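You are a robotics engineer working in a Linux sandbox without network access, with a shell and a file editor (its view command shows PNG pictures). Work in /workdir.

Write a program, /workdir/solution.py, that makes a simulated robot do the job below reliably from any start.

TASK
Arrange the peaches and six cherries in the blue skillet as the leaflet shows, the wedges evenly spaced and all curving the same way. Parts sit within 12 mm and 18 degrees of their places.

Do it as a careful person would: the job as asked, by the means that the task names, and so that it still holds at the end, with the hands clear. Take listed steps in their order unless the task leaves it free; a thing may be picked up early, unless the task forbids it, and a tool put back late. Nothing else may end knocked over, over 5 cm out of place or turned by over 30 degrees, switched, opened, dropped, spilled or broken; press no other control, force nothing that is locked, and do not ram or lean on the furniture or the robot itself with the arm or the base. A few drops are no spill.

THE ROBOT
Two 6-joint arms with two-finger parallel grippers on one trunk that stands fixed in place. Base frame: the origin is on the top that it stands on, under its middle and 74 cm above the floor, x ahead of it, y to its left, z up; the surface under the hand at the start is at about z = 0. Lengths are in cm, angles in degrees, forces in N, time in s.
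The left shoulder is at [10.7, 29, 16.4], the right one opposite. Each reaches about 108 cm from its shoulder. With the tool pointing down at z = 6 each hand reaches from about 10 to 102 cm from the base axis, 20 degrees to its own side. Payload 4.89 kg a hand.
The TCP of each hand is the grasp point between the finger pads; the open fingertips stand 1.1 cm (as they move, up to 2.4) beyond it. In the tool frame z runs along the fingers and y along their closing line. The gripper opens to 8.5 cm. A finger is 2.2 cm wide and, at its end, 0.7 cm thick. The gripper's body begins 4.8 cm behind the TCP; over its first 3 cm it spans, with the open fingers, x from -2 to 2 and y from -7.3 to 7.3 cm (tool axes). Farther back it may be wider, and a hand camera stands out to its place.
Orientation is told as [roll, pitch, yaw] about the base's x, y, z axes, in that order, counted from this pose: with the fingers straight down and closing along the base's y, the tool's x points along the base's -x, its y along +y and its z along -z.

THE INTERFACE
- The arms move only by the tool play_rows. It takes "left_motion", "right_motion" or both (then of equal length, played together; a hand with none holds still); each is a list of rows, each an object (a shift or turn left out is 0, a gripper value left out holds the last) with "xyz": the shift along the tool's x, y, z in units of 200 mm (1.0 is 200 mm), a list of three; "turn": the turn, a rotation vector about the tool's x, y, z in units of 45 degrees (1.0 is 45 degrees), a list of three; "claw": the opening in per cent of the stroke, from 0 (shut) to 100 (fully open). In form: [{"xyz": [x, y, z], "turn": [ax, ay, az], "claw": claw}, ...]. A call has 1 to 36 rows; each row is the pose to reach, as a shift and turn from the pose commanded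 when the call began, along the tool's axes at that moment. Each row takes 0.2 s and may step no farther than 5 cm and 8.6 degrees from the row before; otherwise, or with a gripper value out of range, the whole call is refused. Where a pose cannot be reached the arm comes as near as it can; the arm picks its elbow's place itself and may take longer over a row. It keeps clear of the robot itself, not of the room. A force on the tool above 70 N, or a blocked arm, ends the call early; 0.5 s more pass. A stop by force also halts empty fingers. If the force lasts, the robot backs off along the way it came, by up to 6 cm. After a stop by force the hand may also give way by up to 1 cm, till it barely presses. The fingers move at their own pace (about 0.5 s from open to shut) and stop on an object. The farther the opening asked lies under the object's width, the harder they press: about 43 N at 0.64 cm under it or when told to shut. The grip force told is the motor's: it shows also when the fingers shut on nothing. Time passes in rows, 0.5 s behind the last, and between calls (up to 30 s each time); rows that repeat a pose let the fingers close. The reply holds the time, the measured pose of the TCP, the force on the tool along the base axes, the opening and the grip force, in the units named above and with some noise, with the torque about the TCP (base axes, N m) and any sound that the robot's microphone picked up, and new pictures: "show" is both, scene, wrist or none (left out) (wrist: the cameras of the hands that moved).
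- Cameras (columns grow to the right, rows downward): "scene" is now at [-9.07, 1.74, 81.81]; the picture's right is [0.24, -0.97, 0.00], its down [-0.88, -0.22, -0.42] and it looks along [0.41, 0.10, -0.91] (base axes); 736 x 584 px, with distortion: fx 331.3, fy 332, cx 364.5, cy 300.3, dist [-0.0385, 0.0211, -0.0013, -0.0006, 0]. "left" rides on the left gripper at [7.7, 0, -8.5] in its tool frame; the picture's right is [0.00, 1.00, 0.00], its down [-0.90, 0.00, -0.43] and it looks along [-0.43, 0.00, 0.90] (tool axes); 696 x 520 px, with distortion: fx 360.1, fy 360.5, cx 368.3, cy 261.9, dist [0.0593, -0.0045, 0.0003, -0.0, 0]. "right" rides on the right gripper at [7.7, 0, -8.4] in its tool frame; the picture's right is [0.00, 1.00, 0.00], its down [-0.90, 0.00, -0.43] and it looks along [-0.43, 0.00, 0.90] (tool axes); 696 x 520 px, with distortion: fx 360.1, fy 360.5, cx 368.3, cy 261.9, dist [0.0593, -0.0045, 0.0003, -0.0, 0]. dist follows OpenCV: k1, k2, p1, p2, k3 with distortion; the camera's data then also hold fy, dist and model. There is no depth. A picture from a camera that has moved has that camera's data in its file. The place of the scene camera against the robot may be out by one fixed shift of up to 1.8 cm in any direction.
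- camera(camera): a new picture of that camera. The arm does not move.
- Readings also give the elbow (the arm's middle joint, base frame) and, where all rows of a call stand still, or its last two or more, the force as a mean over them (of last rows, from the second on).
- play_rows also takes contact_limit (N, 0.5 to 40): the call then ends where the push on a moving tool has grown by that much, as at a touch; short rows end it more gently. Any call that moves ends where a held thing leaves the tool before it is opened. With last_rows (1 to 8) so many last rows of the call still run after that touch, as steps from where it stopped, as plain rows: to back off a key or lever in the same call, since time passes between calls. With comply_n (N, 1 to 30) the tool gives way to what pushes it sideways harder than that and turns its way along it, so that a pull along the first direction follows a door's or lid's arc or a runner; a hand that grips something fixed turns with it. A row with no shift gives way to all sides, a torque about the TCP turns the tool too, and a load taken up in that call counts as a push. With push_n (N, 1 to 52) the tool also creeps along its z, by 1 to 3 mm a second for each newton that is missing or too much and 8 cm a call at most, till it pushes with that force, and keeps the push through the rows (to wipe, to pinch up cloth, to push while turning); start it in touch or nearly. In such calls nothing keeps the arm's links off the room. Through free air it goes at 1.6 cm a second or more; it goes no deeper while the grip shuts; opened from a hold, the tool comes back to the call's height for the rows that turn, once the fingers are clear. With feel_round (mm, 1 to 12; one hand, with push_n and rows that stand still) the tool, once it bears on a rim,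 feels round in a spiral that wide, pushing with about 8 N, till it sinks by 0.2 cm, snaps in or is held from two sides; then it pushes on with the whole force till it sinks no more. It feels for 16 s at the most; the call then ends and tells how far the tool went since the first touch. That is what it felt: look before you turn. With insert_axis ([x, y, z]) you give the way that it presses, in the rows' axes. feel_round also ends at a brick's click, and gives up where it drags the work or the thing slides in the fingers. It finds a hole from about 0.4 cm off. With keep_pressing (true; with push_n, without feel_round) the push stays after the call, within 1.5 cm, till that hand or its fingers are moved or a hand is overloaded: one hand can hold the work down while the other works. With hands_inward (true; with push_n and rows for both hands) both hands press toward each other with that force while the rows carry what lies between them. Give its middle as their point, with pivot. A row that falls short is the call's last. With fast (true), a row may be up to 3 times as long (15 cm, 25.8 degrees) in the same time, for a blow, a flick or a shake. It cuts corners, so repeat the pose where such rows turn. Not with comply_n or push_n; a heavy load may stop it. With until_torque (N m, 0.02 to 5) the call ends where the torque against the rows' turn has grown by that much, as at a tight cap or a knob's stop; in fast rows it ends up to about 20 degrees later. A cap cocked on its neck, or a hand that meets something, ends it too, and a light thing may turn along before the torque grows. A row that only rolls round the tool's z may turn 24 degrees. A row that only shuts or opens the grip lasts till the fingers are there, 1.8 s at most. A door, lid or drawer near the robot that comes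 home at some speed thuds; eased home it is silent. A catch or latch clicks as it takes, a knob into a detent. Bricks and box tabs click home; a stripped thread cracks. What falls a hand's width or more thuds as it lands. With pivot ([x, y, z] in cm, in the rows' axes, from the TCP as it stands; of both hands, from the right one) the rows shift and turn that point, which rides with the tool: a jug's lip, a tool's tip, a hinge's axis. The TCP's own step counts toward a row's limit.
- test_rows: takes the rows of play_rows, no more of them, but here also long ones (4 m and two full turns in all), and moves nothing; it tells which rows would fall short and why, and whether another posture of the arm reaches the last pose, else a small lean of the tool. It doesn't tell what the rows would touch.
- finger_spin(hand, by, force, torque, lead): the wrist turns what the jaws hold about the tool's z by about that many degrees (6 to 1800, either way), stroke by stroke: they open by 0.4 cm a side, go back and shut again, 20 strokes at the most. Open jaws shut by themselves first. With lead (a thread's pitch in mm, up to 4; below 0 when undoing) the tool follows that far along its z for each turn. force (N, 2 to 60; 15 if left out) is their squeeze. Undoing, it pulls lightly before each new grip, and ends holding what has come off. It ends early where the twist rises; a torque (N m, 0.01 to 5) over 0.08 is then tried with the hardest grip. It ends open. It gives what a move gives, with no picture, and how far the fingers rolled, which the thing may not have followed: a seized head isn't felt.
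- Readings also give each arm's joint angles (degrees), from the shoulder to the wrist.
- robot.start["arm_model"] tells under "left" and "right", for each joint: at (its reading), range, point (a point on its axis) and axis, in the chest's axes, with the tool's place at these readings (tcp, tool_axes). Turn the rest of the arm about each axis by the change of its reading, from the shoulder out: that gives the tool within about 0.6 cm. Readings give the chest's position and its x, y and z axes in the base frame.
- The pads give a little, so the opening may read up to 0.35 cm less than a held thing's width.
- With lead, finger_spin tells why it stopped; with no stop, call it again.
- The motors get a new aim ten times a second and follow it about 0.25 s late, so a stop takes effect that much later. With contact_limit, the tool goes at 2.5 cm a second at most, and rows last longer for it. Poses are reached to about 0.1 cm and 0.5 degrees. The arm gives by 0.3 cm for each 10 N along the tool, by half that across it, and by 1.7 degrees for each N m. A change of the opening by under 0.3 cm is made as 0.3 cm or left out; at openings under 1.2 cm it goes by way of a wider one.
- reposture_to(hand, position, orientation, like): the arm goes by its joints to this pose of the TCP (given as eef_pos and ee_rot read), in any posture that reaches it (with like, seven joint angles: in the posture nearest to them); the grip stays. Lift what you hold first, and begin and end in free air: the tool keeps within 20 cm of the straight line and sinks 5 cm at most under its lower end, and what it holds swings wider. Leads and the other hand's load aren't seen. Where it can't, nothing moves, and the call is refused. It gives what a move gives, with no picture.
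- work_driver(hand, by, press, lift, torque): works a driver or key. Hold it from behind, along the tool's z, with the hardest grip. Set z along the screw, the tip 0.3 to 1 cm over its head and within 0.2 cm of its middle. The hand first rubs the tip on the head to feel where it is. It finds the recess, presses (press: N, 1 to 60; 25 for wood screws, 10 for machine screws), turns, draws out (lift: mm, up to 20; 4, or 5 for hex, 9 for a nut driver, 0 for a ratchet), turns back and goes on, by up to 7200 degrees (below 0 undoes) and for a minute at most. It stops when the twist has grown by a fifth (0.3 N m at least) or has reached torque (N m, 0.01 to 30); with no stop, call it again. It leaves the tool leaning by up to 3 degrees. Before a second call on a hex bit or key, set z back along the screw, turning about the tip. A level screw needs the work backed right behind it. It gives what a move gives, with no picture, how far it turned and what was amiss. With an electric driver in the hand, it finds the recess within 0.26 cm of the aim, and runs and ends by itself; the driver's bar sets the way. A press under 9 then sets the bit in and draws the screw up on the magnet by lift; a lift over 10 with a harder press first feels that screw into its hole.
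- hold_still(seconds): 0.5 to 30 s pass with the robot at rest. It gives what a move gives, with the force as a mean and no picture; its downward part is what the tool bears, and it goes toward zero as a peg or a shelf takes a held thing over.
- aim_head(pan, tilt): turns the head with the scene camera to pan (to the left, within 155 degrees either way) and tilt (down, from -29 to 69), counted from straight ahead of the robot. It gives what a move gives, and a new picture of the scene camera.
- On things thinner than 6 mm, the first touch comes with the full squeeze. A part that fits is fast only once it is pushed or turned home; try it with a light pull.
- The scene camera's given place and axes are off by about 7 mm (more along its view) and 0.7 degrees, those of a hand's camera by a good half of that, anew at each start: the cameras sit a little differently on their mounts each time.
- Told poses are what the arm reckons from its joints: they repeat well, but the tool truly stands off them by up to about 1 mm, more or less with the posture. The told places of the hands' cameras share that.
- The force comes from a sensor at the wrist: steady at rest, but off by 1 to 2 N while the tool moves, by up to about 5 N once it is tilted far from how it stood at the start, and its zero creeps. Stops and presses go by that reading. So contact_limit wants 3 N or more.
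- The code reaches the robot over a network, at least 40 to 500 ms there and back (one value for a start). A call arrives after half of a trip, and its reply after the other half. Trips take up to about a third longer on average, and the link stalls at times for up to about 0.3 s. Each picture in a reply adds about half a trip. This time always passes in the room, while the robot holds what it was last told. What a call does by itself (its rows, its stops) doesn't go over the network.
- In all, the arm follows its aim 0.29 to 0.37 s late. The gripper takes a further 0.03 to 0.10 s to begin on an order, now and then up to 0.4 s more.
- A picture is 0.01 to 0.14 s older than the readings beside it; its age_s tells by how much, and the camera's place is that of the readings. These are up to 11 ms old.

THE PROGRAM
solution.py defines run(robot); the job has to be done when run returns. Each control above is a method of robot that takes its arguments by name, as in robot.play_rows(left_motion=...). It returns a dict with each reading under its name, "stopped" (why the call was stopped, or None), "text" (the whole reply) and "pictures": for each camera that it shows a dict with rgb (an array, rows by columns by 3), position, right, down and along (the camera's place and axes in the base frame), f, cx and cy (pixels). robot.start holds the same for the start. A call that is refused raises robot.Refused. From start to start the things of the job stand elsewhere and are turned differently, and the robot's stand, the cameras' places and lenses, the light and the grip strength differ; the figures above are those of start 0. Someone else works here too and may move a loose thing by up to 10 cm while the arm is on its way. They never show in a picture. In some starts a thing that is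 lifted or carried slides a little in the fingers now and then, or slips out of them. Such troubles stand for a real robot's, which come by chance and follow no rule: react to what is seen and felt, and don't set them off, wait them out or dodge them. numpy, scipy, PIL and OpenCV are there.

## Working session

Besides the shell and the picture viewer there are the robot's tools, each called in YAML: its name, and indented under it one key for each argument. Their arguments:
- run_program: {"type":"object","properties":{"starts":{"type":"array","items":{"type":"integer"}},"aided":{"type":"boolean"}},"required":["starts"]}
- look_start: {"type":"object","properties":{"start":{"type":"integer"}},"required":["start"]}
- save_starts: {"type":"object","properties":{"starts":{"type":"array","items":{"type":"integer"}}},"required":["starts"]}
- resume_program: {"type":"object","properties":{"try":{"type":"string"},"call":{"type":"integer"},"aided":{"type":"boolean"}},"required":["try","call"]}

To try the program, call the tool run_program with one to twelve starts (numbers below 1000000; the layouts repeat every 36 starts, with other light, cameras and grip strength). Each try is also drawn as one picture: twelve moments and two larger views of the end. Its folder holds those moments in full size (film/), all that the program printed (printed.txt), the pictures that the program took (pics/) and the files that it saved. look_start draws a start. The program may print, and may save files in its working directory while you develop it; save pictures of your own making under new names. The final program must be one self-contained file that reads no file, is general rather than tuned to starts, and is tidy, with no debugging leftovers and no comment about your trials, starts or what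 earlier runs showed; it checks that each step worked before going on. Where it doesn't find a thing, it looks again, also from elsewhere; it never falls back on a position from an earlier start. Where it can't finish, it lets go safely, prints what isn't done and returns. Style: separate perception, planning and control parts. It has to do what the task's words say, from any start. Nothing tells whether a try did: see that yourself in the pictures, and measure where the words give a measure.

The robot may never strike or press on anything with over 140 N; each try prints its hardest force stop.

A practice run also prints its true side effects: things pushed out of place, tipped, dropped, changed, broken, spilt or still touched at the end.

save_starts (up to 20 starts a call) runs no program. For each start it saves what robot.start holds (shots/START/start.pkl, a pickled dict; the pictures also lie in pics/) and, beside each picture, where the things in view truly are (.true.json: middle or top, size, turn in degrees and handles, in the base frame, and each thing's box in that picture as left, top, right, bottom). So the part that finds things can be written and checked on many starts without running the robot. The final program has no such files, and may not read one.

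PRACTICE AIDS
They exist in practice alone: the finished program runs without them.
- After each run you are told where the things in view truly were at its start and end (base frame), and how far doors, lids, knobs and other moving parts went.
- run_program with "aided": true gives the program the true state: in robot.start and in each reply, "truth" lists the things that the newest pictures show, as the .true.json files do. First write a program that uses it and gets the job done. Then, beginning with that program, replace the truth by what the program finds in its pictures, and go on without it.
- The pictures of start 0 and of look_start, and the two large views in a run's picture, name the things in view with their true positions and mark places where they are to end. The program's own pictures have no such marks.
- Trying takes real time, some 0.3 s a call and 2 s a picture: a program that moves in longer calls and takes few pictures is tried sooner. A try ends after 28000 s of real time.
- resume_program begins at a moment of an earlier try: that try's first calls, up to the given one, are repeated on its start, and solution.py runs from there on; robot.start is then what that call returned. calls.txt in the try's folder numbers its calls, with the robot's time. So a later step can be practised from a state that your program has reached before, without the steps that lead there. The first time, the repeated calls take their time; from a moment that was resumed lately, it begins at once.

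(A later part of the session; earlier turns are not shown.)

```bash
cd /workdir && ls -la . src dev tmp runs && wc -l src/*.py && cat src/10_geometry.py src/20_things.py
```

```text
.:
total 88
drwxr-xr-x  9 agent agent  4096 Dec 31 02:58 .
drwxr-xr-x 22 root  root   4096 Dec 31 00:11 ..
drwxr-xr-x  2 agent agent  4096 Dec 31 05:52 dev
drwxr-xr-x  2 agent agent  4096 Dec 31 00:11 pics
drwxr-xr-x 57 agent agent  4096 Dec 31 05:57 runs
drwxr-xr-x 38 agent agent  4096 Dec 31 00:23 shots
-rw-r--r--  1 agent agent 52427 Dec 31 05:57 solution.py
drwxr-xr-x  2 agent agent  4096 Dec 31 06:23 src
drwxr-xr-x  3 agent agent  4096 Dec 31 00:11 start0
drwxr-xr-x  2 agent agent  4096 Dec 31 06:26 tmp

dev:
total 140
drwxr-xr-x 2 agent agent 4096 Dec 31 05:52 .
drwxr-xr-x 9 agent agent 4096 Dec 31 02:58 ..
-rw-r--r-- 1 agent agent   26 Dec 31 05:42 aided.py
-rw-r--r-- 1 agent agent 3236 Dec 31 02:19 base.py
-rw-r--r-- 1 agent agent 2459 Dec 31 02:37 base2.py
-rw-r--r-- 1 agent agent 5613 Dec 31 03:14 core.py
-rw-r--r-- 1 agent agent 1012 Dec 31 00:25 e1.py
-rw-r--r-- 1 agent agent 1728 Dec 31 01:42 e10.py
-rw-r--r-- 1 agent agent 1579 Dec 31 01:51 e11.py
-rw-r--r-- 1 agent agent 2169 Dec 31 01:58 e12.py
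-rw-r--r-- 1 agent agent 2984 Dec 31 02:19 e13.py
-rw-r--r-- 1 agent agent  974 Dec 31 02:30 e14.py
-rw-r--r-- 1 agent agent 2805 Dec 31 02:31 e15.py
-rw-r--r-- 1 agent agent 1537 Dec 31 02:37 e16.py
-rw-r--r-- 1 agent agent 3333 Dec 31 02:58 e17.py
-rw-r--r-- 1 agent agent 3412 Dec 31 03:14 e18.py
-rw-r--r-- 1 agent agent 3044 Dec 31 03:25 e19.py
-rw-r--r-- 1 agent agent 1472 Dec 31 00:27 e2.py
-rw-r--r-- 1 agent agent 1278 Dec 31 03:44 e20.py
-rw-r--r-- 1 agent agent 1690 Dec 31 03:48 e21.py
-rw-r--r-- 1 agent agent 2436 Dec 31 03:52 e22.py
-rw-r--r-- 1 agent agent 2774 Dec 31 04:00 e23.py
-rw-r--r-- 1 agent agent 2642 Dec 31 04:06 e24.py
-rw-r--r-- 1 agent agent 1046 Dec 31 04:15 e25.py
-rw-r--r-- 1 agent agent 2442 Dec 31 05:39 e26.py
-rw-r--r-- 1 agent agent 1064 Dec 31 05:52 e27.py
-rw-r--r-- 1 agent agent 1479 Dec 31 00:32 e3.py
-rw-r--r-- 1 agent agent 2580 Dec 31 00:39 e4.py
-rw-r--r-- 1 agent agent  648 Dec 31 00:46 e5.py
-rw-r--r-- 1 agent agent 1506 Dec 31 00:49 e6.py
-rw-r--r-- 1 agent agent 2127 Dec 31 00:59 e7.py
-rw-r--r-- 1 agent agent 1902 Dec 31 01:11 e8.py
-rw-r--r-- 1 agent agent  873 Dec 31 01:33 e9.py
-rw-r--r-- 1 agent agent 3854 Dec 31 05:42 harness.py

runs:
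total 228
drwxr-xr-x 57 agent agent 4096 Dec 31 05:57 .
drwxr-xr-x  9 agent agent 4096 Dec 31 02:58 ..
drwxr-xr-x  3 agent agent 4096 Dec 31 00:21 002_start1
drwxr-xr-x  4 agent agent 4096 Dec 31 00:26 004_start0
drwxr-xr-x  4 agent agent 4096 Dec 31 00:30 005_start0
drwxr-xr-x  4 agent agent 4096 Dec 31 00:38 006_start0
drwxr-xr-x  4 agent agent 4096 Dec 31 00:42 007_start0
drwxr-xr-x  4 agent agent 4096 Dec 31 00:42 007_start3
drwxr-xr-x  4 agent agent 4096 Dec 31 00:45 007_start4
drwxr-xr-x  4 agent agent 4096 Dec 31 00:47 008_start4
drwxr-xr-x  4 agent agent 4096 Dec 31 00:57 009_start0
drwxr-xr-x  4 agent agent 4096 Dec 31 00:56 009_start13
drwxr-xr-x  4 agent agent 4096 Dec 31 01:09 010_start0
drwxr-xr-x  4 agent agent 4096 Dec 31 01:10 010_start13
drwxr-xr-x  4 agent agent 4096 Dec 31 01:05 010_start15
drwxr-xr-x  4 agent agent 4096 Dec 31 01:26 011_start0
drwxr-xr-x  4 agent agent 4096 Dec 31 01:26 011_start15
drwxr-xr-x  4 agent agent 4096 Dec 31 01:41 012_start0
drwxr-xr-x  4 agent agent 4096 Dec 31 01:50 013_start0
drwxr-xr-x  4 agent agent 4096 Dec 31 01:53 014_start0
drwxr-xr-x  4 agent agent 4096 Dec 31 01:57 014_start15
drwxr-xr-x  4 agent agent 4096 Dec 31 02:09 015_start0
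drwxr-xr-x  4 agent agent 4096 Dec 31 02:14 015_start13
drwxr-xr-x  4 agent agent 4096 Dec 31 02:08 015_start15
drwxr-xr-x  4 agent agent 4096 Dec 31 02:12 015_start26
drwxr-xr-x  4 agent agent 4096 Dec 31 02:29 016_start0
drwxr-xr-x  4 agent agent 4096 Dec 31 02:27 016_start15
drwxr-xr-x  4 agent agent 4096 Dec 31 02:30 017_start0
drwxr-xr-x  4 agent agent 4096 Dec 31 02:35 018_start15
drwxr-xr-x  4 agent agent 4096 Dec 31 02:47 019_start0
drwxr-xr-x  4 agent agent 4096 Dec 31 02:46 019_start15
drwxr-xr-x  4 agent agent 4096 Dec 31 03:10 020_start34
drwxr-xr-x  4 agent agent 4096 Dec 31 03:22 021_start0
drwxr-xr-x  4 agent agent 4096 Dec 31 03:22 021_start34
drwxr-xr-x  4 agent agent 4096 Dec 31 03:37 022_start0
drwxr-xr-x  4 agent agent 4096 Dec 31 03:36 022_start15
drwxr-xr-x  4 agent agent 4096 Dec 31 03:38 022_start49
drwxr-xr-x  4 agent agent 4096 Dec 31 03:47 023_start0
drwxr-xr-x  4 agent agent 4096 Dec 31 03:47 023_start15
drwxr-xr-x  4 agent agent 4096 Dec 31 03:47 023_start49
drwxr-xr-x  4 agent agent 4096 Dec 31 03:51 024_start0
drwxr-xr-x  4 agent agent 4096 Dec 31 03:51 024_start49
drwxr-xr-x  4 agent agent 4096 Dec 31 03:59 025_start0
drwxr-xr-x  4 agent agent 4096 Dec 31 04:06 026_start0
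drwxr-xr-x  4 agent agent 4096 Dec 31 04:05 026_start49
drwxr-xr-x  4 agent agent 4096 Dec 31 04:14 027_start0
drwxr-xr-x  4 agent agent 4096 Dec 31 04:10 027_start49
drwxr-xr-x  4 agent agent 4096 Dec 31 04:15 028_start0
drwxr-xr-x  4 agent agent 4096 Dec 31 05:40 029_start19
drwxr-xr-x  4 agent agent 4096 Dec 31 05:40 029_start34
drwxr-xr-x  4 agent agent 4096 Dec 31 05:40 029_start7
drwxr-xr-x  4 agent agent 4096 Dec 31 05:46 030_start13
drwxr-xr-x  4 agent agent 4096 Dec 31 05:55 031_start0
drwxr-xr-x  4 agent agent 4096 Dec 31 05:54 031_start13
drwxr-xr-x  4 agent agent 4096 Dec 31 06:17 032_start13
drwxr-xr-x  4 agent agent 4096 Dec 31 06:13 032_start15
drwxr-xr-x  4 agent agent 4096 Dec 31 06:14 032_start26

src:
total 80
drwxr-xr-x 2 agent agent  4096 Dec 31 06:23 .
drwxr-xr-x 9 agent agent  4096 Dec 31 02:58 ..
-rw-r--r-- 1 agent agent  3386 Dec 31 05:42 10_geometry.py
-rw-r--r-- 1 agent agent  4934 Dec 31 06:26 20_things.py
-rw-r--r-- 1 agent agent  8353 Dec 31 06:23 30_pictures.py
-rw-r--r-- 1 agent agent 10096 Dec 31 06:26 35_fruit.py
-rw-r--r-- 1 agent agent 15376 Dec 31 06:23 40_planning.py
-rw-r--r-- 1 agent agent  7746 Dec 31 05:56 50_control.py
-rw-r--r-- 1 agent agent 10051 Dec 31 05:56 60_job.py

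tmp:
total 52156
drwxr-xr-x 2 agent agent    4096 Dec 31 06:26 .
drwxr-xr-x 9 agent agent    4096 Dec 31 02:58 ..
-rw-r--r-- 1 agent agent  190180 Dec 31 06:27 R.pkl
-rw-r--r-- 1 agent agent 7320178 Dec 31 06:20 S.pkl
-rw-r--r-- 1 agent agent 1882084 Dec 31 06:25 a.png
-rw-r--r-- 1 agent agent  945811 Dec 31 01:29 b.png
-rw-r--r-- 1 agent agent    2460 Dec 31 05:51 ba.py
-rw-r--r-- 1 agent agent     576 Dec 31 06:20 c1.py
-rw-r--r-- 1 agent agent    2648 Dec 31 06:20 c2.py
-rw-r--r-- 1 agent agent     614 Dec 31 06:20 c3.py
-rw-r--r-- 1 agent agent     252 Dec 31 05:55 cal_031_start0_left.pkl
-rw-r--r-- 1 agent agent     252 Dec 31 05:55 cal_031_start0_right.pkl
-rw-r--r-- 1 agent agent     252 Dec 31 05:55 cal_031_start13_left.pkl
-rw-r--r-- 1 agent agent     252 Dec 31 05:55 cal_031_start13_right.pkl
-rw-r--r-- 1 agent agent    1320 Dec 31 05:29 col.py
-rw-r--r-- 1 agent agent     396 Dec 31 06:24 ed.py
-rw-r--r-- 1 agent agent     622 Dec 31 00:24 geo.py
-rw-r--r-- 1 agent agent    1652 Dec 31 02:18 kin.py
-rw-r--r-- 1 agent agent    1235 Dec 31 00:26 leaf.py
-rw-r--r-- 1 agent agent    2735 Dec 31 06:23 lib.py
-rw-r--r-- 1 agent agent 2684134 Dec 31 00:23 m_left_0.png
-rw-r--r-- 1 agent agent 2863825 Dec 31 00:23 m_left_1.png
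-rw-r--r-- 1 agent agent 2747007 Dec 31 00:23 m_left_2.png
-rw-r--r-- 1 agent agent 2780279 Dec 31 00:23 m_right_0.png
-rw-r--r-- 1 agent agent 2816992 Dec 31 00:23 m_right_1.png
-rw-r--r-- 1 agent agent 2681930 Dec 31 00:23 m_right_2.png
-rw-r--r-- 1 agent agent 3048376 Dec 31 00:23 m_scene_0.png
-rw-r--r-- 1 agent agent 3028632 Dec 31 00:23 m_scene_1.png
-rw-r--r-- 1 agent agent 3021167 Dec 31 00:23 m_scene_2.png
-rw-r--r-- 1 agent agent 3067200 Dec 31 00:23 m_scene_3.png
-rw-r--r-- 1 agent agent 2906478 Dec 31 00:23 m_scene_4.png
-rw-r--r-- 1 agent agent 2995748 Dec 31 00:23 m_scene_5.png
-rw-r--r-- 1 agent agent     648 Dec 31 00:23 montage.py
-rw-r--r-- 1 agent agent    4267 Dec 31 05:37 o1.txt
-rw-r--r-- 1 agent agent    4498 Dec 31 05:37 o2.txt
-rw-r--r-- 1 agent agent 4141435 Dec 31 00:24 o_0.png
-rw-r--r-- 1 agent agent 4093859 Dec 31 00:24 o_1.png
-rw-r--r-- 1 agent agent    2279 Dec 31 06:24 p1.py
-rw-r--r-- 1 agent agent     312 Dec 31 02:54 p15.py
-rw-r--r-- 1 agent agent     755 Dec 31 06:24 p2.py
-rw-r--r-- 1 agent agent    1558 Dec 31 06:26 p3.py
-rw-r--r-- 1 agent agent    1053 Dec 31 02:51 reach2.py
-rw-r--r-- 1 agent agent     503 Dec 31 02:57 sz.py
-rw-r--r-- 1 agent agent     539 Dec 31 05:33 t1.py
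-rw-r--r-- 1 agent agent     558 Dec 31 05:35 t2.py
-rw-r--r-- 1 agent agent    2395 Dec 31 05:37 t3.py
-rw-r--r-- 1 agent agent    1128 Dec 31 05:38 t4.py
-rw-r--r-- 1 agent agent     393 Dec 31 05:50 v1.py
-rw-r--r-- 1 agent agent     801 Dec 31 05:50 v2.py
-rw-r--r-- 1 agent agent     235 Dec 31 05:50 v3.py
-rw-r--r-- 1 agent agent     915 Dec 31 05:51 v4.py
-rw-r--r-- 1 agent agent    1012 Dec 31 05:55 v5.py
-rw-r--r-- 1 agent agent     645 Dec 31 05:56 v6.py
-rw-r--r-- 1 agent agent     508 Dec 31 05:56 v7.py
  104 src/10_geometry.py
  118 src/20_things.py
  175 src/30_pictures.py
  202 src/35_fruit.py
  306 src/40_planning.py
  173 src/50_control.py
  233 src/60_job.py
 1311 total
"""Lay a peach half, ten peach wedges and six cherries in the skillet as the leaflet shows.

Lengths are in cm, angles in degrees, forces in N, places in the robot's base frame.
The parts of this file are: geometry, perception, planning, control and the job itself.
"""
import math
import re
from collections import Counter
from dataclasses import dataclass, field, replace
from functools import cached_property
from itertools import product

import cv2
import numpy as np
from scipy.optimize import least_squares, minimize
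from scipy.spatial.transform import Rotation

# ======================================================================================
# Geometry
# ======================================================================================

X_AXIS, Y_AXIS, UP = np.eye(3)
TOOL_DOWN = np.diag([-1.0, 1.0, -1.0])


def turn(axis, degrees):
    """The rotation about a unit axis."""
    x, y, z = axis
    cross = np.array([[0, -z, y], [z, 0, -x], [-y, x, 0]])
    angle = math.radians(degrees)
    return np.eye(3) + math.sin(angle) * cross + (1 - math.cos(angle)) * cross @ cross


def heading(degrees):
    """The level unit vector at this bearing."""
    return np.array([math.cos(math.radians(degrees)), math.sin(math.radians(degrees)), 0.0])


def bearing(vector):
    return math.degrees(math.atan2(vector[1], vector[0]))


def wrap(degrees):
    return (degrees + 180) % 360 - 180


def apart(a, b):
    """The level distance between two points."""
    return math.hypot(a[0] - b[0], a[1] - b[1])


def tipping(back):
    """The least rotation that brings the vertical onto the unit vector `back`."""
    axis = np.cross(UP, back)
    sine = np.linalg.norm(axis)
    return np.eye(3) if sine < 1e-9 else turn(axis / sine, math.degrees(math.atan2(sine, back[2])))


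@dataclass
class Pose:
    """A place of the TCP and the tool's axes (the columns of R)."""
    p: np.ndarray
    R: np.ndarray

    def shifted(self, shift):
        return Pose(self.p + shift, self.R)

    def raised(self, height):
        return self.shifted(UP * height)

    def to_base(self, points):
        return self.p + np.asarray(points) @ self.R.T

    @property
    def back(self):
        """The direction from the fingertips to the wrist."""
        return -self.R[:, 2]

    @property
    def spin(self):
        """The yaw that the tool would have if it were stood upright."""
        return bearing(tipping(self.back).T @ -self.R[:, 0])


def tool_axes(spin, tilt=0.0, toward=0.0):
    """The tool spun about the vertical, then tilted with its wrist toward a bearing."""
    return turn(heading(toward + 90), tilt) @ turn(UP, spin) @ TOOL_DOWN


def around(count):
    """So many level unit vectors, evenly spread from bearing 0."""
    angles = np.linspace(0, 2 * math.pi, count, endpoint=False)
    return np.column_stack([np.cos(angles), np.sin(angles), np.zeros(count)])


def inside_by(polygon, point):
    """How far a point lies inside a level polygon; below zero if it lies outside."""
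    return cv2.pointPolygonTest(np.float32(polygon[:, :2]), (float(point[0]), float(point[1])), True)


def along_outline(polygon, spacing):
    """Points on the sides of a closed polygon, no farther apart than the spacing."""
    return np.vstack([np.linspace(a, b, math.ceil(apart(a, b) / spacing) + 1)
                      for a, b in zip(polygon, np.roll(polygon, -1, axis=0))])


# ======================================================================================
# The things and the leaflet's pattern
# ======================================================================================

RIM_RADIUS, RIM_HEIGHT, RIM_WIDTH = 13.52, 4.5, 0.35
CARAMEL_RADIUS, CARAMEL_HEIGHT = 12.15, 0.9
HANDLE_REACH, HANDLE_HEIGHT, HANDLE_TOP = 25.8, 4.5, 5.9
TRAY_FLOOR, TRAY_RIM_HEIGHT, TRAY_RIM_WIDTH = 0.5, 1.3, 0.8


def wedge_surface():
    """A wedge that lies on a cut face, its length along x and its rounded back toward +y."""
    x = np.linspace(-3.1, 3.1, 13)[:, None]
    outer = np.sqrt(3.2 ** 2 - x ** 2) - 0.62
    inner = np.minimum(outer, 0.6 * (1 - (x / 3.1) ** 2))
    radius = np.hstack([inner, (inner + outer) / 2, outer, outer, outer, outer, (inner + outer) / 2, inner])
    angle = np.radians([0, 0, 0, 17, 33, 50, 50, 50])
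    return np.dstack([x + 0 * radius, radius * np.cos(angle) - 1.18, radius * np.sin(angle)])


def round_surface(profile):
    """The body that a list of (radius, height) sweeps about the vertical."""
    return np.array([around(20) * radius + UP * height for radius, height in profile])


@dataclass(frozen=True, eq=False)
class Kind:
    """A kind of fruit: its shape (as rings of points) and the openings of the jaws for it."""
    name: str
    surface: np.ndarray
    middle: float
    least_area: float
    open_gap: float
    near_gap: float
    held_gap: float
    asked_gap: float
    release_gap: float


HALF = Kind('peach half', round_surface([(0.9, 0), (1.9, 0.6), (2.55, 1.4), (2.8, 2.3), (1.5, 2.3)]), middle=1.2, least_area=13,
            open_gap=7.0, near_gap=5.8, held_gap=5.1, asked_gap=4.7, release_gap=6.6)
WEDGE = Kind('peach wedge', wedge_surface(), middle=0.6, least_area=3.5,
             open_gap=3.0, near_gap=1.9, held_gap=1.55, asked_gap=1.25, release_gap=2.4)
CHERRY = Kind('cherry', round_surface([(0.35, 0), (0.72, 0.35), (0.87, 0.85), (0.72, 1.35), (0.35, 1.65)]), middle=0.85, least_area=0.8,
              open_gap=2.8, near_gap=2.15, held_gap=1.7, asked_gap=1.45, release_gap=2.3)
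ON_ITS_BACK = -115.0  # the roll of a wedge that stands on its rounded back like a boat
HOLLOW_RADIUS, HOLLOW_FLOOR = 1.5, 1.4


@dataclass(eq=False)
class Piece:
    """A piece of fruit, or a place for one. `at` lies under its middle, level with its lowest point."""
    kind: Kind
    at: np.ndarray
    yaw: float = 0.0
    roll: float = 0.0
    pitch: float = 0.0
    propped: bool = False

    @property
    def lies_flat(self):
        return not self.propped and not self.roll

    @cached_property
    def surface(self):
        axes = turn(UP, self.yaw) @ turn(Y_AXIS, self.pitch) @ turn(X_AXIS, self.roll)
        shape = (self.kind.surface - UP * self.kind.middle) @ axes.T
        return shape + self.at - UP * shape[..., 2].min()


@dataclass
class Skillet:
    centre: np.ndarray
    handle: float

    def place(self, kind, radius, angle, height=CARAMEL_HEIGHT):
        direction = self.handle + angle
        return Piece(kind, self.centre + radius * heading(direction) + UP * height, direction)

    def pattern(self):
        """The places of the leaflet, grouped into its steps; angles count from the handle."""
        return [[self.place(HALF, 0, 0)],
                [self.place(WEDGE, 7.8, angle) for angle in range(0, 360, 36)],
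                [self.place(CHERRY, 0, 0, CARAMEL_HEIGHT + 2.0)]
                + [self.place(CHERRY, 10.3, angle) for angle in range(18, 360, 72)]]


@dataclass
class World:
    """What is known of the worktop. A tray is given by its four corners."""
    skillet: Skillet
    trays: list = field(default_factory=list)
    pieces: list = field(default_factory=list)

    def floor_at(self, point):
        if apart(point, self.skillet.centre) < RIM_RADIUS:
            return CARAMEL_HEIGHT
        return TRAY_FLOOR if any(inside_by(tray, point) > 0 for tray in self.trays) else 0.0

    def support_at(self, point, kind):
        """The height at which a piece rests here; a cherry may sit in the half's hollow."""
        half = self.nearest(HALF, point, HOLLOW_RADIUS) if kind is CHERRY else None
        return half.at[2] + HOLLOW_FLOOR if half else self.floor_at(point)

    def on_a_dish(self, point, margin=0.0):
        return (apart(point, self.skillet.centre) < RIM_RADIUS + margin
                or any(inside_by(tray, point) > -margin for tray in self.trays))

    def dishes_outline(self):
        """The convex outline round the skillet and the trays."""
        points = np.vstack([self.skillet.centre + around(24) * (RIM_RADIUS + RIM_WIDTH), *self.trays])
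        return points[cv2.convexHull(np.float32(points[:, :2]), returnPoints=False)[:, 0]]

    def nearest(self, kind, point, within):
        near = [piece for piece in self.pieces if piece.kind is kind and apart(piece.at, point) < within]
        return min(near, key=lambda piece: apart(piece.at, point), default=None)
```

```bash
cd /workdir && cat src/30_pictures.py src/35_fruit.py
```

```text
# ======================================================================================
# Perception
# ======================================================================================

class Picture:
    """A camera's picture, with the means to go between its pixels and places in the room.

    `misfit` corrects the camera's told place: a shift and a rotation vector in its own axes.
    `white` is the colour that the pale worktop has for this camera.
    """

    def __init__(self, data, misfit=None, white=None):
        self.data = data
        misfit = np.zeros(6) if misfit is None else misfit
        told = np.column_stack([data['right'], data['down'], data['along']])
        self.position = data['position'] + told @ misfit[:3]
        self.axes = told @ Rotation.from_rotvec(misfit[3:], degrees=True).as_matrix()
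        self.lens = np.array([[data['f'], 0, data['cx']], [0, data.get('fy', data['f']), data['cy']], [0, 0, 1]])
        self.distortion = np.array(data.get('dist', np.zeros(5)), float)
        self.rgb = data['rgb']
        self.white = self.worktop_colour() if white is None else white

    @cached_property
    def colour(self):
        """The picture with the worktop's colour as (1, 1, 1)."""
        return cv2.GaussianBlur(np.float32(self.rgb / self.white), (0, 0), 0.7)

    def worktop_colour(self):
        colours = self.sample(np.float32(self.rgb), level_grid(WORKTOP, 0, 1.0)).reshape(-1, 3)
        colours = colours[colours.max(axis=1) < 250]
        return np.median(colours[colours.min(axis=1) >= np.median(colours.min(axis=1))], axis=0)

    def project(self, points):
        """The pixels of these points; far outside the picture for points that lie out of view."""
        local = (points - self.position) @ self.axes
        depth = np.maximum(local[..., 2], 1e-3)
        x, y = np.clip(local[..., 0] / depth, -2, 2), np.clip(local[..., 1] / depth, -2, 2)
        k1, k2, p1, p2, k3 = self.distortion
        r2 = x * x + y * y
        radial = 1 + r2 * (k1 + r2 * (k2 + r2 * k3))
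        bent = np.stack([x * radial + 2 * p1 * x * y + p2 * (r2 + 2 * x * x),
                         y * radial + 2 * p2 * x * y + p1 * (r2 + 2 * y * y)], axis=-1)
        return np.where((r2 < 3)[..., None], bent * np.diag(self.lens)[:2] + self.lens[:2, 2], -1000)

    def on_level(self, pixels, height):
        """The points at this height that the pixels show."""
        flat = cv2.undistortPoints(np.float64(pixels).reshape(-1, 1, 2), self.lens, self.distortion)[:, 0]
        rays = np.column_stack([flat, np.ones(len(flat))]) @ self.axes.T
        return self.position + rays * ((height - self.position[2]) / rays[:, 2])[:, None]

    def looks_down_on(self, point):
        """Whether the camera sees a point steeply enough to judge what lies there."""
        return apart(point, self.position) < 1.2 * (self.position[2] - point[2])

    def sample(self, image, points):
        """The values of an image at a two-dimensional array of points; NaN where out of view."""
        pixels = np.float32(self.project(points))
        return cv2.remap(image, pixels, None, cv2.INTER_LINEAR, borderValue=(math.nan,) * 4)


WORKTOP = (0, 70, -60, 60)
USUAL_MISFIT = np.array([0.3, 0.3, 0.7, 0.3, 0.3, 0.3])


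def level_grid(bounds, height, spacing):
    x, y = np.meshgrid(np.arange(*bounds[:2], spacing), np.arange(*bounds[2:], spacing), indexing='ij')
    return np.dstack([x, y, np.full(x.shape, float(height))])


def disc(inner, outer):
    """A kernel that takes the mean over a ring with these radii in pixels."""
    radius = np.hypot(*np.mgrid[-outer:outer + 1, -outer:outer + 1])
    ring = np.float32((radius >= inner) & (radius <= outer))
    return ring / ring.sum()


def blueness(picture):
    red, _, blue = cv2.split(picture.colour)
    return np.maximum(blue - 1.15 * red, 0)


# ---------------------------------------------------------------- the skillet

def spot_skillet(picture):
    """The rough middle of the skillet, as a warm-coloured disc in a dark ring; or None."""
    grid = level_grid(WORKTOP, RIM_HEIGHT - 0.5, 0.5)
    colour = picture.sample(picture.colour, grid)
    warm = np.float32(colour[..., 0] > 1.8 * colour[..., 2] + 0.05)
    dark = np.float32(colour[..., 0] < 0.3)
    score = cv2.filter2D(warm, -1, disc(0, 18)) * cv2.filter2D(dark, -1, disc(24, 27))
    best = np.unravel_index(np.argmax(score), score.shape)
    return grid[best] * [1, 1, 0] if score[best] > 0.25 else None


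def rim_pixels(picture, centre, search):
    """The pixels where the skillet's inside meets its blue rim, sought round a rough middle."""
    radii = RIM_RADIUS + np.arange(-search, search + 0.5, 0.04)
    points = centre + UP * RIM_HEIGHT + around(120)[:, None] * radii[:, None]
    blue = cv2.GaussianBlur(picture.sample(blueness(picture), points), (9, 1), 1.5)
    found = []
    for profile, line in zip(blue, points):
        if np.isnan(profile).any() or profile.max() < 0.07:
            continue
        first = np.argmax(profile > profile.max() / 2)
        if first > 0:
            share = (profile.max() / 2 - profile[first - 1]) / (profile[first] - profile[first - 1])
            found.append(line[first - 1] + share * (line[first] - line[first - 1]))
    return picture.project(np.reshape(found, (-1, 3)))


def rim_errors(picture, pixels, centre):
    return np.hypot(*(picture.on_level(pixels, RIM_HEIGHT)[:, :2] - centre[:2]).T) - RIM_RADIUS


def fit_rim(picture, centre, search):
    """The middle of the rim that is seen near a rough middle, or None if too little of it fits."""
    for width, tolerance in ((search, 0.4), (0.7, 0.15)):
        pixels = rim_pixels(picture, centre, width)
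        if len(pixels) < 20:
            return None
        fit = least_squares(lambda xy: rim_errors(picture, pixels, xy), centre[:2], loss='cauchy', f_scale=tolerance)
        centre = np.append(fit.x, 0)
    return centre if np.sum(np.abs(fit.fun) < 0.3) >= 20 else None


def find_handle(picture, centre):
    """The bearing of the skillet's handle, or None if the picture does not show it."""
    directions = around(720)
    points = centre + UP * HANDLE_HEIGHT + directions[:, None] * np.arange(15.5, 21, 0.25)[:, None]
    blue = picture.sample(blueness(picture), points)
    share = np.mean(blue > 0.06, axis=1)
    offsets = np.arange(-24, 25)
    windows = (np.arange(720)[:, None] + offsets) % 720
    scores = share[windows] @ np.where(np.abs(offsets) < 8, 1 / 15, np.where(np.abs(offsets) > 14, -1 / 20, 0))
    window = windows[np.argmax(scores)]
    if scores.max() < 0.7 or np.isnan(blue[window]).any():
        return None
    return bearing(share[window] @ directions[window])


def calibrate(views, centre):
    """A hand camera's misfit and the skillet's middle, from several views of the rim."""
    misfit = np.zeros(6)
    for search in (1.5, 0.6):
        pictures = [Picture(view.data, misfit, view.white) for view in views]
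        rims = [(picture, rim_pixels(picture, centre, search)) for picture in pictures]

        def errors(x):
            parts = [rim_errors(Picture(picture.data, x[:6], picture.white), pixels, x[6:])
                     for picture, pixels in rims if len(pixels)]
            return np.concatenate([search * np.arctan(part / search * 4) / 0.4 for part in parts] + [x[:6] / USUAL_MISFIT])

        fit = least_squares(errors, np.r_[misfit, centre[:2]])
        misfit, centre = fit.x[:6], np.append(fit.x[6:], 0)
    return misfit, centre


# ---------------------------------------------------------------- the trays

def find_trays(picture):
    """The corners of the green trays, as far as the picture shows them."""
    spacing = 0.15
    grid = level_grid(WORKTOP, TRAY_RIM_HEIGHT, spacing)
    red, green, blue = cv2.split(picture.sample(picture.colour, grid))
    mask = np.uint8((green > 1.12 * red + 0.02) & (green > 1.04 * blue))
    mask = cv2.morphologyEx(mask, cv2.MORPH_OPEN, np.ones((3, 3)))
    mask = cv2.morphologyEx(mask, cv2.MORPH_CLOSE, np.ones((7, 7)))
    trays = []
    for contour in cv2.findContours(mask, cv2.RETR_EXTERNAL, cv2.CHAIN_APPROX_SIMPLE)[0]:
        if cv2.contourArea(contour) * spacing ** 2 > 50:
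            corners = cv2.boxPoints(cv2.minAreaRect(contour))[:, ::-1] * spacing + grid[0, 0, :2]
            trays.append(np.column_stack([corners, np.zeros(4)]))
    return trays


# ---------------------------------------------------------------- the fruit

def cherry_votes(picture):
    """For each pixel, from 1 where it has a cherry's colour to -1 where it has not."""
    red, green, blue = cv2.split(picture.colour)
    purple = ((red + blue) / 2 - green) / (red + 0.05)
    votes = np.minimum((purple - 0.17) / 0.04, (red - np.maximum(green, blue) - 0.03) / 0.03)
    return with_glints(np.clip(votes, -1, 1), picture, widest=0.5)


def peach_votes(picture):
    """For each pixel, from 1 where it has a peach's colour to -1 where it has not.

    Peach is yellower than the caramel; under a sheen, it is still the richer of the two.
    """
    red, green, blue = cv2.split(picture.colour)
    not_green = np.where(picture.rgb[..., 0] > 245, 1, (red - green) / 0.04)
    yellow = np.minimum.reduce([(green - (red + blue) / 2 - 0.011) / 0.015, (red - blue - 0.14) / 0.05, not_green])
    rich = np.minimum(green ** 2 - blue ** 2 - 0.27, red ** 2 - green ** 2 - 0.35) / 0.05
    return with_glints(np.clip(np.maximum(yellow, rich), -1, 1), picture, widest=1.3)


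def with_glints(votes, picture, widest):
    """The votes with bright gaps of up to this width, and the small holes in patches, counted for the colour."""
    scale = picture.lens[0, 0] / picture.position[2]
    size = 2 * round(widest * scale / 2) + 1
    patches = np.uint8(votes > 0.5)
    bridged = cv2.morphologyEx(patches, cv2.MORPH_CLOSE, cv2.getStructuringElement(cv2.MORPH_ELLIPSE, (size, size)))
    patches |= bridged & (picture.colour[..., 0] > 0.95) & (picture.colour[..., 0] > picture.colour[..., 1] - 0.2)
    _, gaps, facts, _ = cv2.connectedComponentsWithStats(1 - patches, connectivity=4)
    small = facts[:, cv2.CC_STAT_AREA] < (3 * widest * scale) ** 2
    return np.where((patches > 0) | small[gaps], np.maximum(votes, 0.7), votes)


def hull_mask(shape, pixels):
    return cv2.fillConvexPoly(np.zeros(shape[:2], np.uint8), cv2.convexHull(np.int32(pixels)), 1) > 0


def open_view(picture, skillet, inside):
    """Where the picture shows the skillet's inside, or else what lies outside it, without the hand in the way."""
    height, width = shape = picture.rgb.shape[:2]
    rim = picture.project(skillet.centre + around(90) * RIM_RADIUS + UP * RIM_HEIGHT)
    foot = picture.project(skillet.centre + around(90) * CARAMEL_RADIUS)
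    area = hull_mask(shape, rim) if inside else ~hull_mask(shape, np.vstack([rim, foot]))
    tips = picture.project(picture.in_the_way)
    sides = [[x, y] for x in (0, width) for y in (0.7 * height, height)]
    return area & ~hull_mask(shape, np.vstack([tips, sides]))


class Evidence:
    """The votes of one picture for fruit of one colour; they are 0 where it shows nothing."""

    def __init__(self, picture, votes, shown):
        self.picture, self.shown = picture, shown
        self.votes = votes * shown
        self.unexplained = self.votes.copy()

    def cover(self, piece):
        """The window of the picture round a piece, the piece's silhouette in it, and its whole area."""
        pixels = self.picture.project(piece.surface)
        low = np.int32(pixels.min(axis=(0, 1)))
        size = np.minimum(np.int32(pixels.max(axis=(0, 1))) + 2 - low, 400)
        mask = np.zeros(size[::-1], np.uint8)
        rings = np.int32((pixels - low) * 16)
        for first in range(0, len(rings) - 1, 3):
            cv2.fillConvexPoly(mask, cv2.convexHull(rings[first:first + 4].reshape(-1, 2)), 1, cv2.LINE_8, 4)
        (left, top), (right, bottom) = np.clip([low, low + size], 0, self.shown.shape[::-1])
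        inner = mask[max(top - low[1], 0):, max(left - low[0], 0):][:bottom - top, :right - left]
        return np.s_[top:bottom, left:right], inner > 0, max(cv2.countNonZero(mask), 1)

    def pixel_size(self, point):
        return max((point - self.picture.position) @ self.picture.axes[:, 2], 1.0) / self.picture.lens[0, 0]

    def gain(self, piece):
        """The square centimetres of fruit that a piece would explain, less those that speak against it."""
        window, mask, _ = self.cover(piece)
        return self.unexplained[window][mask].sum() * self.pixel_size(piece.at) ** 2

    def share_shown(self, piece):
        window, mask, area = self.cover(piece)
        return self.shown[window][mask].sum() / area

    def agreement(self, piece):
        """The mean vote on as much of the piece as is shown."""
        window, mask, _ = self.cover(piece)
        return self.votes[window][mask].sum() / max(self.shown[window][mask].sum(), 1)

    def leave_to_explain(self, pieces):
        self.unexplained = self.votes.copy()
        for piece in pieces:
            window, mask, _ = self.cover(piece)
            self.unexplained[window][mask] = np.minimum(self.votes[window][mask], 0)

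    def thick_spots(self, height, least):
        """Points at a height under the middles of unexplained patches that are at least so thick."""
        depth = cv2.distanceTransform(np.uint8(self.unexplained > 0.3), cv2.DIST_L2, 3)
        rows, columns = np.nonzero((depth > 2.5) & (depth == cv2.dilate(depth, np.ones((21, 21)))))
        if not len(rows):
            return []
        points = self.picture.on_level(np.column_stack([columns, rows]), height)
        return [(2 * radius * self.pixel_size(point), point) for radius, point in zip(depth[rows, columns], points)
                if 2 * radius * self.pixel_size(point) > least and self.picture.looks_down_on(point)]


def climb(piece, views, steps, rounds):
    """Move a piece by ever smaller steps to where it explains the most. Returns its gain and the piece."""
    def moved(piece, change):
        at = piece.at + turn(UP, piece.yaw) @ change[:3]
        return replace(piece, at=at, yaw=piece.yaw + change[3], roll=piece.roll + change[4], pitch=piece.pitch + change[5])

    changes = np.diag(steps)[np.nonzero(steps)]
    changes = np.vstack([changes, -changes])
    best, floor = sum(view.gain(piece) for view in views), piece.at[2] - 1e-6
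    for _ in range(12 * rounds):
        before = best
        for change in changes:
            trial = moved(piece, change)
            gain = sum(view.gain(trial) for view in views) if trial.at[2] > floor else -math.inf
            if gain > best:
                best, piece = gain, trial
        if best == before:
            changes, rounds = changes / 2, rounds - 1
            if not rounds:
                break
    return best, piece


def fit_flat(piece, views, step, rounds):
    return climb(piece, views, step * np.array([1, 1, 0, 18 * (piece.kind is WEDGE), 0, 0]), rounds)


def fit_freely(piece, views):
    """The best fit of a piece that may be propped up or turned over; it takes more than one view."""
    steps = np.array([0.5, 0.5, 0.5, 12, 20, 12]) * ([1, 1, 1, 0, 0, 0] if piece.kind is CHERRY else 1)
    rolls = {WEDGE: range(-115, 245, 45), HALF: (0, 180), CHERRY: (0,)}[piece.kind]
    fits = [climb(replace(piece, roll=roll, pitch=0.0, propped=True), views, steps, 3) for roll in rolls]
    return max(fits, key=lambda fit: fit[0])


def agreement(piece, views):
    return min((view.agreement(piece) for view in views if view.share_shown(piece) > 0.5), default=-1)


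def fit_at(spot, kind, views, world):
    """The gain and the piece of a kind that best explains a thick spot."""
    at = np.append(spot[:2], world.support_at(spot, kind))
    fits = [fit_flat(Piece(kind, at, yaw), views, 0.8, 2) for yaw in range(0, 360, 45 if kind is WEDGE else 360)]
    fits = [fit_flat(piece, views, 0.2, 2) for _, piece in sorted(fits, key=lambda fit: -fit[0])[:3]]
    return max(fits, key=lambda fit: fit[0])


def settle(piece, views, world):
    """A piece's exact place. If it does not seem to lie flat, more than one view tells how it lies."""
    floor = np.append(piece.at[:2], world.support_at(piece.at, piece.kind))
    gain, piece = fit_flat(replace(piece, at=floor), views, 0.15, 3)
    if len(views) > 1 and agreement(piece, views) < 0.85:
        others = [fit_freely(piece, views)]
        if piece.kind is WEDGE:
            boat_gain, boat = fit_flat(replace(piece, roll=ON_ITS_BACK), views, 0.6, 4)
            others.append((boat_gain * 1.06, boat))
        other_gain, other = max(others, key=lambda fit: fit[0])
        if other_gain > 1.15 * gain:
            return other
    return piece


def explain(views, world, kinds, wanted):
    """The pieces of these kinds that explain the views' patches, the thickest patch first."""
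    pieces, tried = [], []
    while len(tried) < 30:
        spots = [spot for view in views for spot in view.thick_spots(TRAY_FLOOR + 1, 0.9)
                 if wanted(spot[1]) and all(apart(spot[1], other) > 0.8 for other in tried)]
        if not spots:
            break
        _, spot = max(spots, key=lambda spot: spot[0])
        tried.append(spot)
        fits = [fit_at(spot, kind, views, world) for kind in kinds]
        fits = [(gain, piece) for gain, piece in fits if max(view.gain(piece) for view in views) > piece.kind.least_area]
        if fits:
            pieces.append(max(fits, key=lambda fit: fit[0])[1])
        for view in views:
            view.leave_to_explain(pieces)
    for index, piece in enumerate(pieces):
        for view in views:
            view.leave_to_explain(pieces[:index] + pieces[index + 1:])
        pieces[index] = settle(piece, views, world)
    return pieces


def find_pieces(pictures, world, wanted):
    found = []
    for inside in (True, False):
        shown = [open_view(picture, world.skillet, inside) for picture in pictures]
        here = lambda point: wanted(point) and (apart(point, world.skillet.centre) < RIM_RADIUS) == inside
        for votes, kinds in ((peach_votes, (HALF, WEDGE)), (cherry_votes, (CHERRY,))):
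            views = [Evidence(picture, votes(picture), area) for picture, area in zip(pictures, shown)]
            for piece in explain(views, replace(world, pieces=found), kinds, here):
                piece.shown = max(view.share_shown(piece) for view in views); piece.agree = agreement(piece, views)
                found.append(piece)
    return found
```

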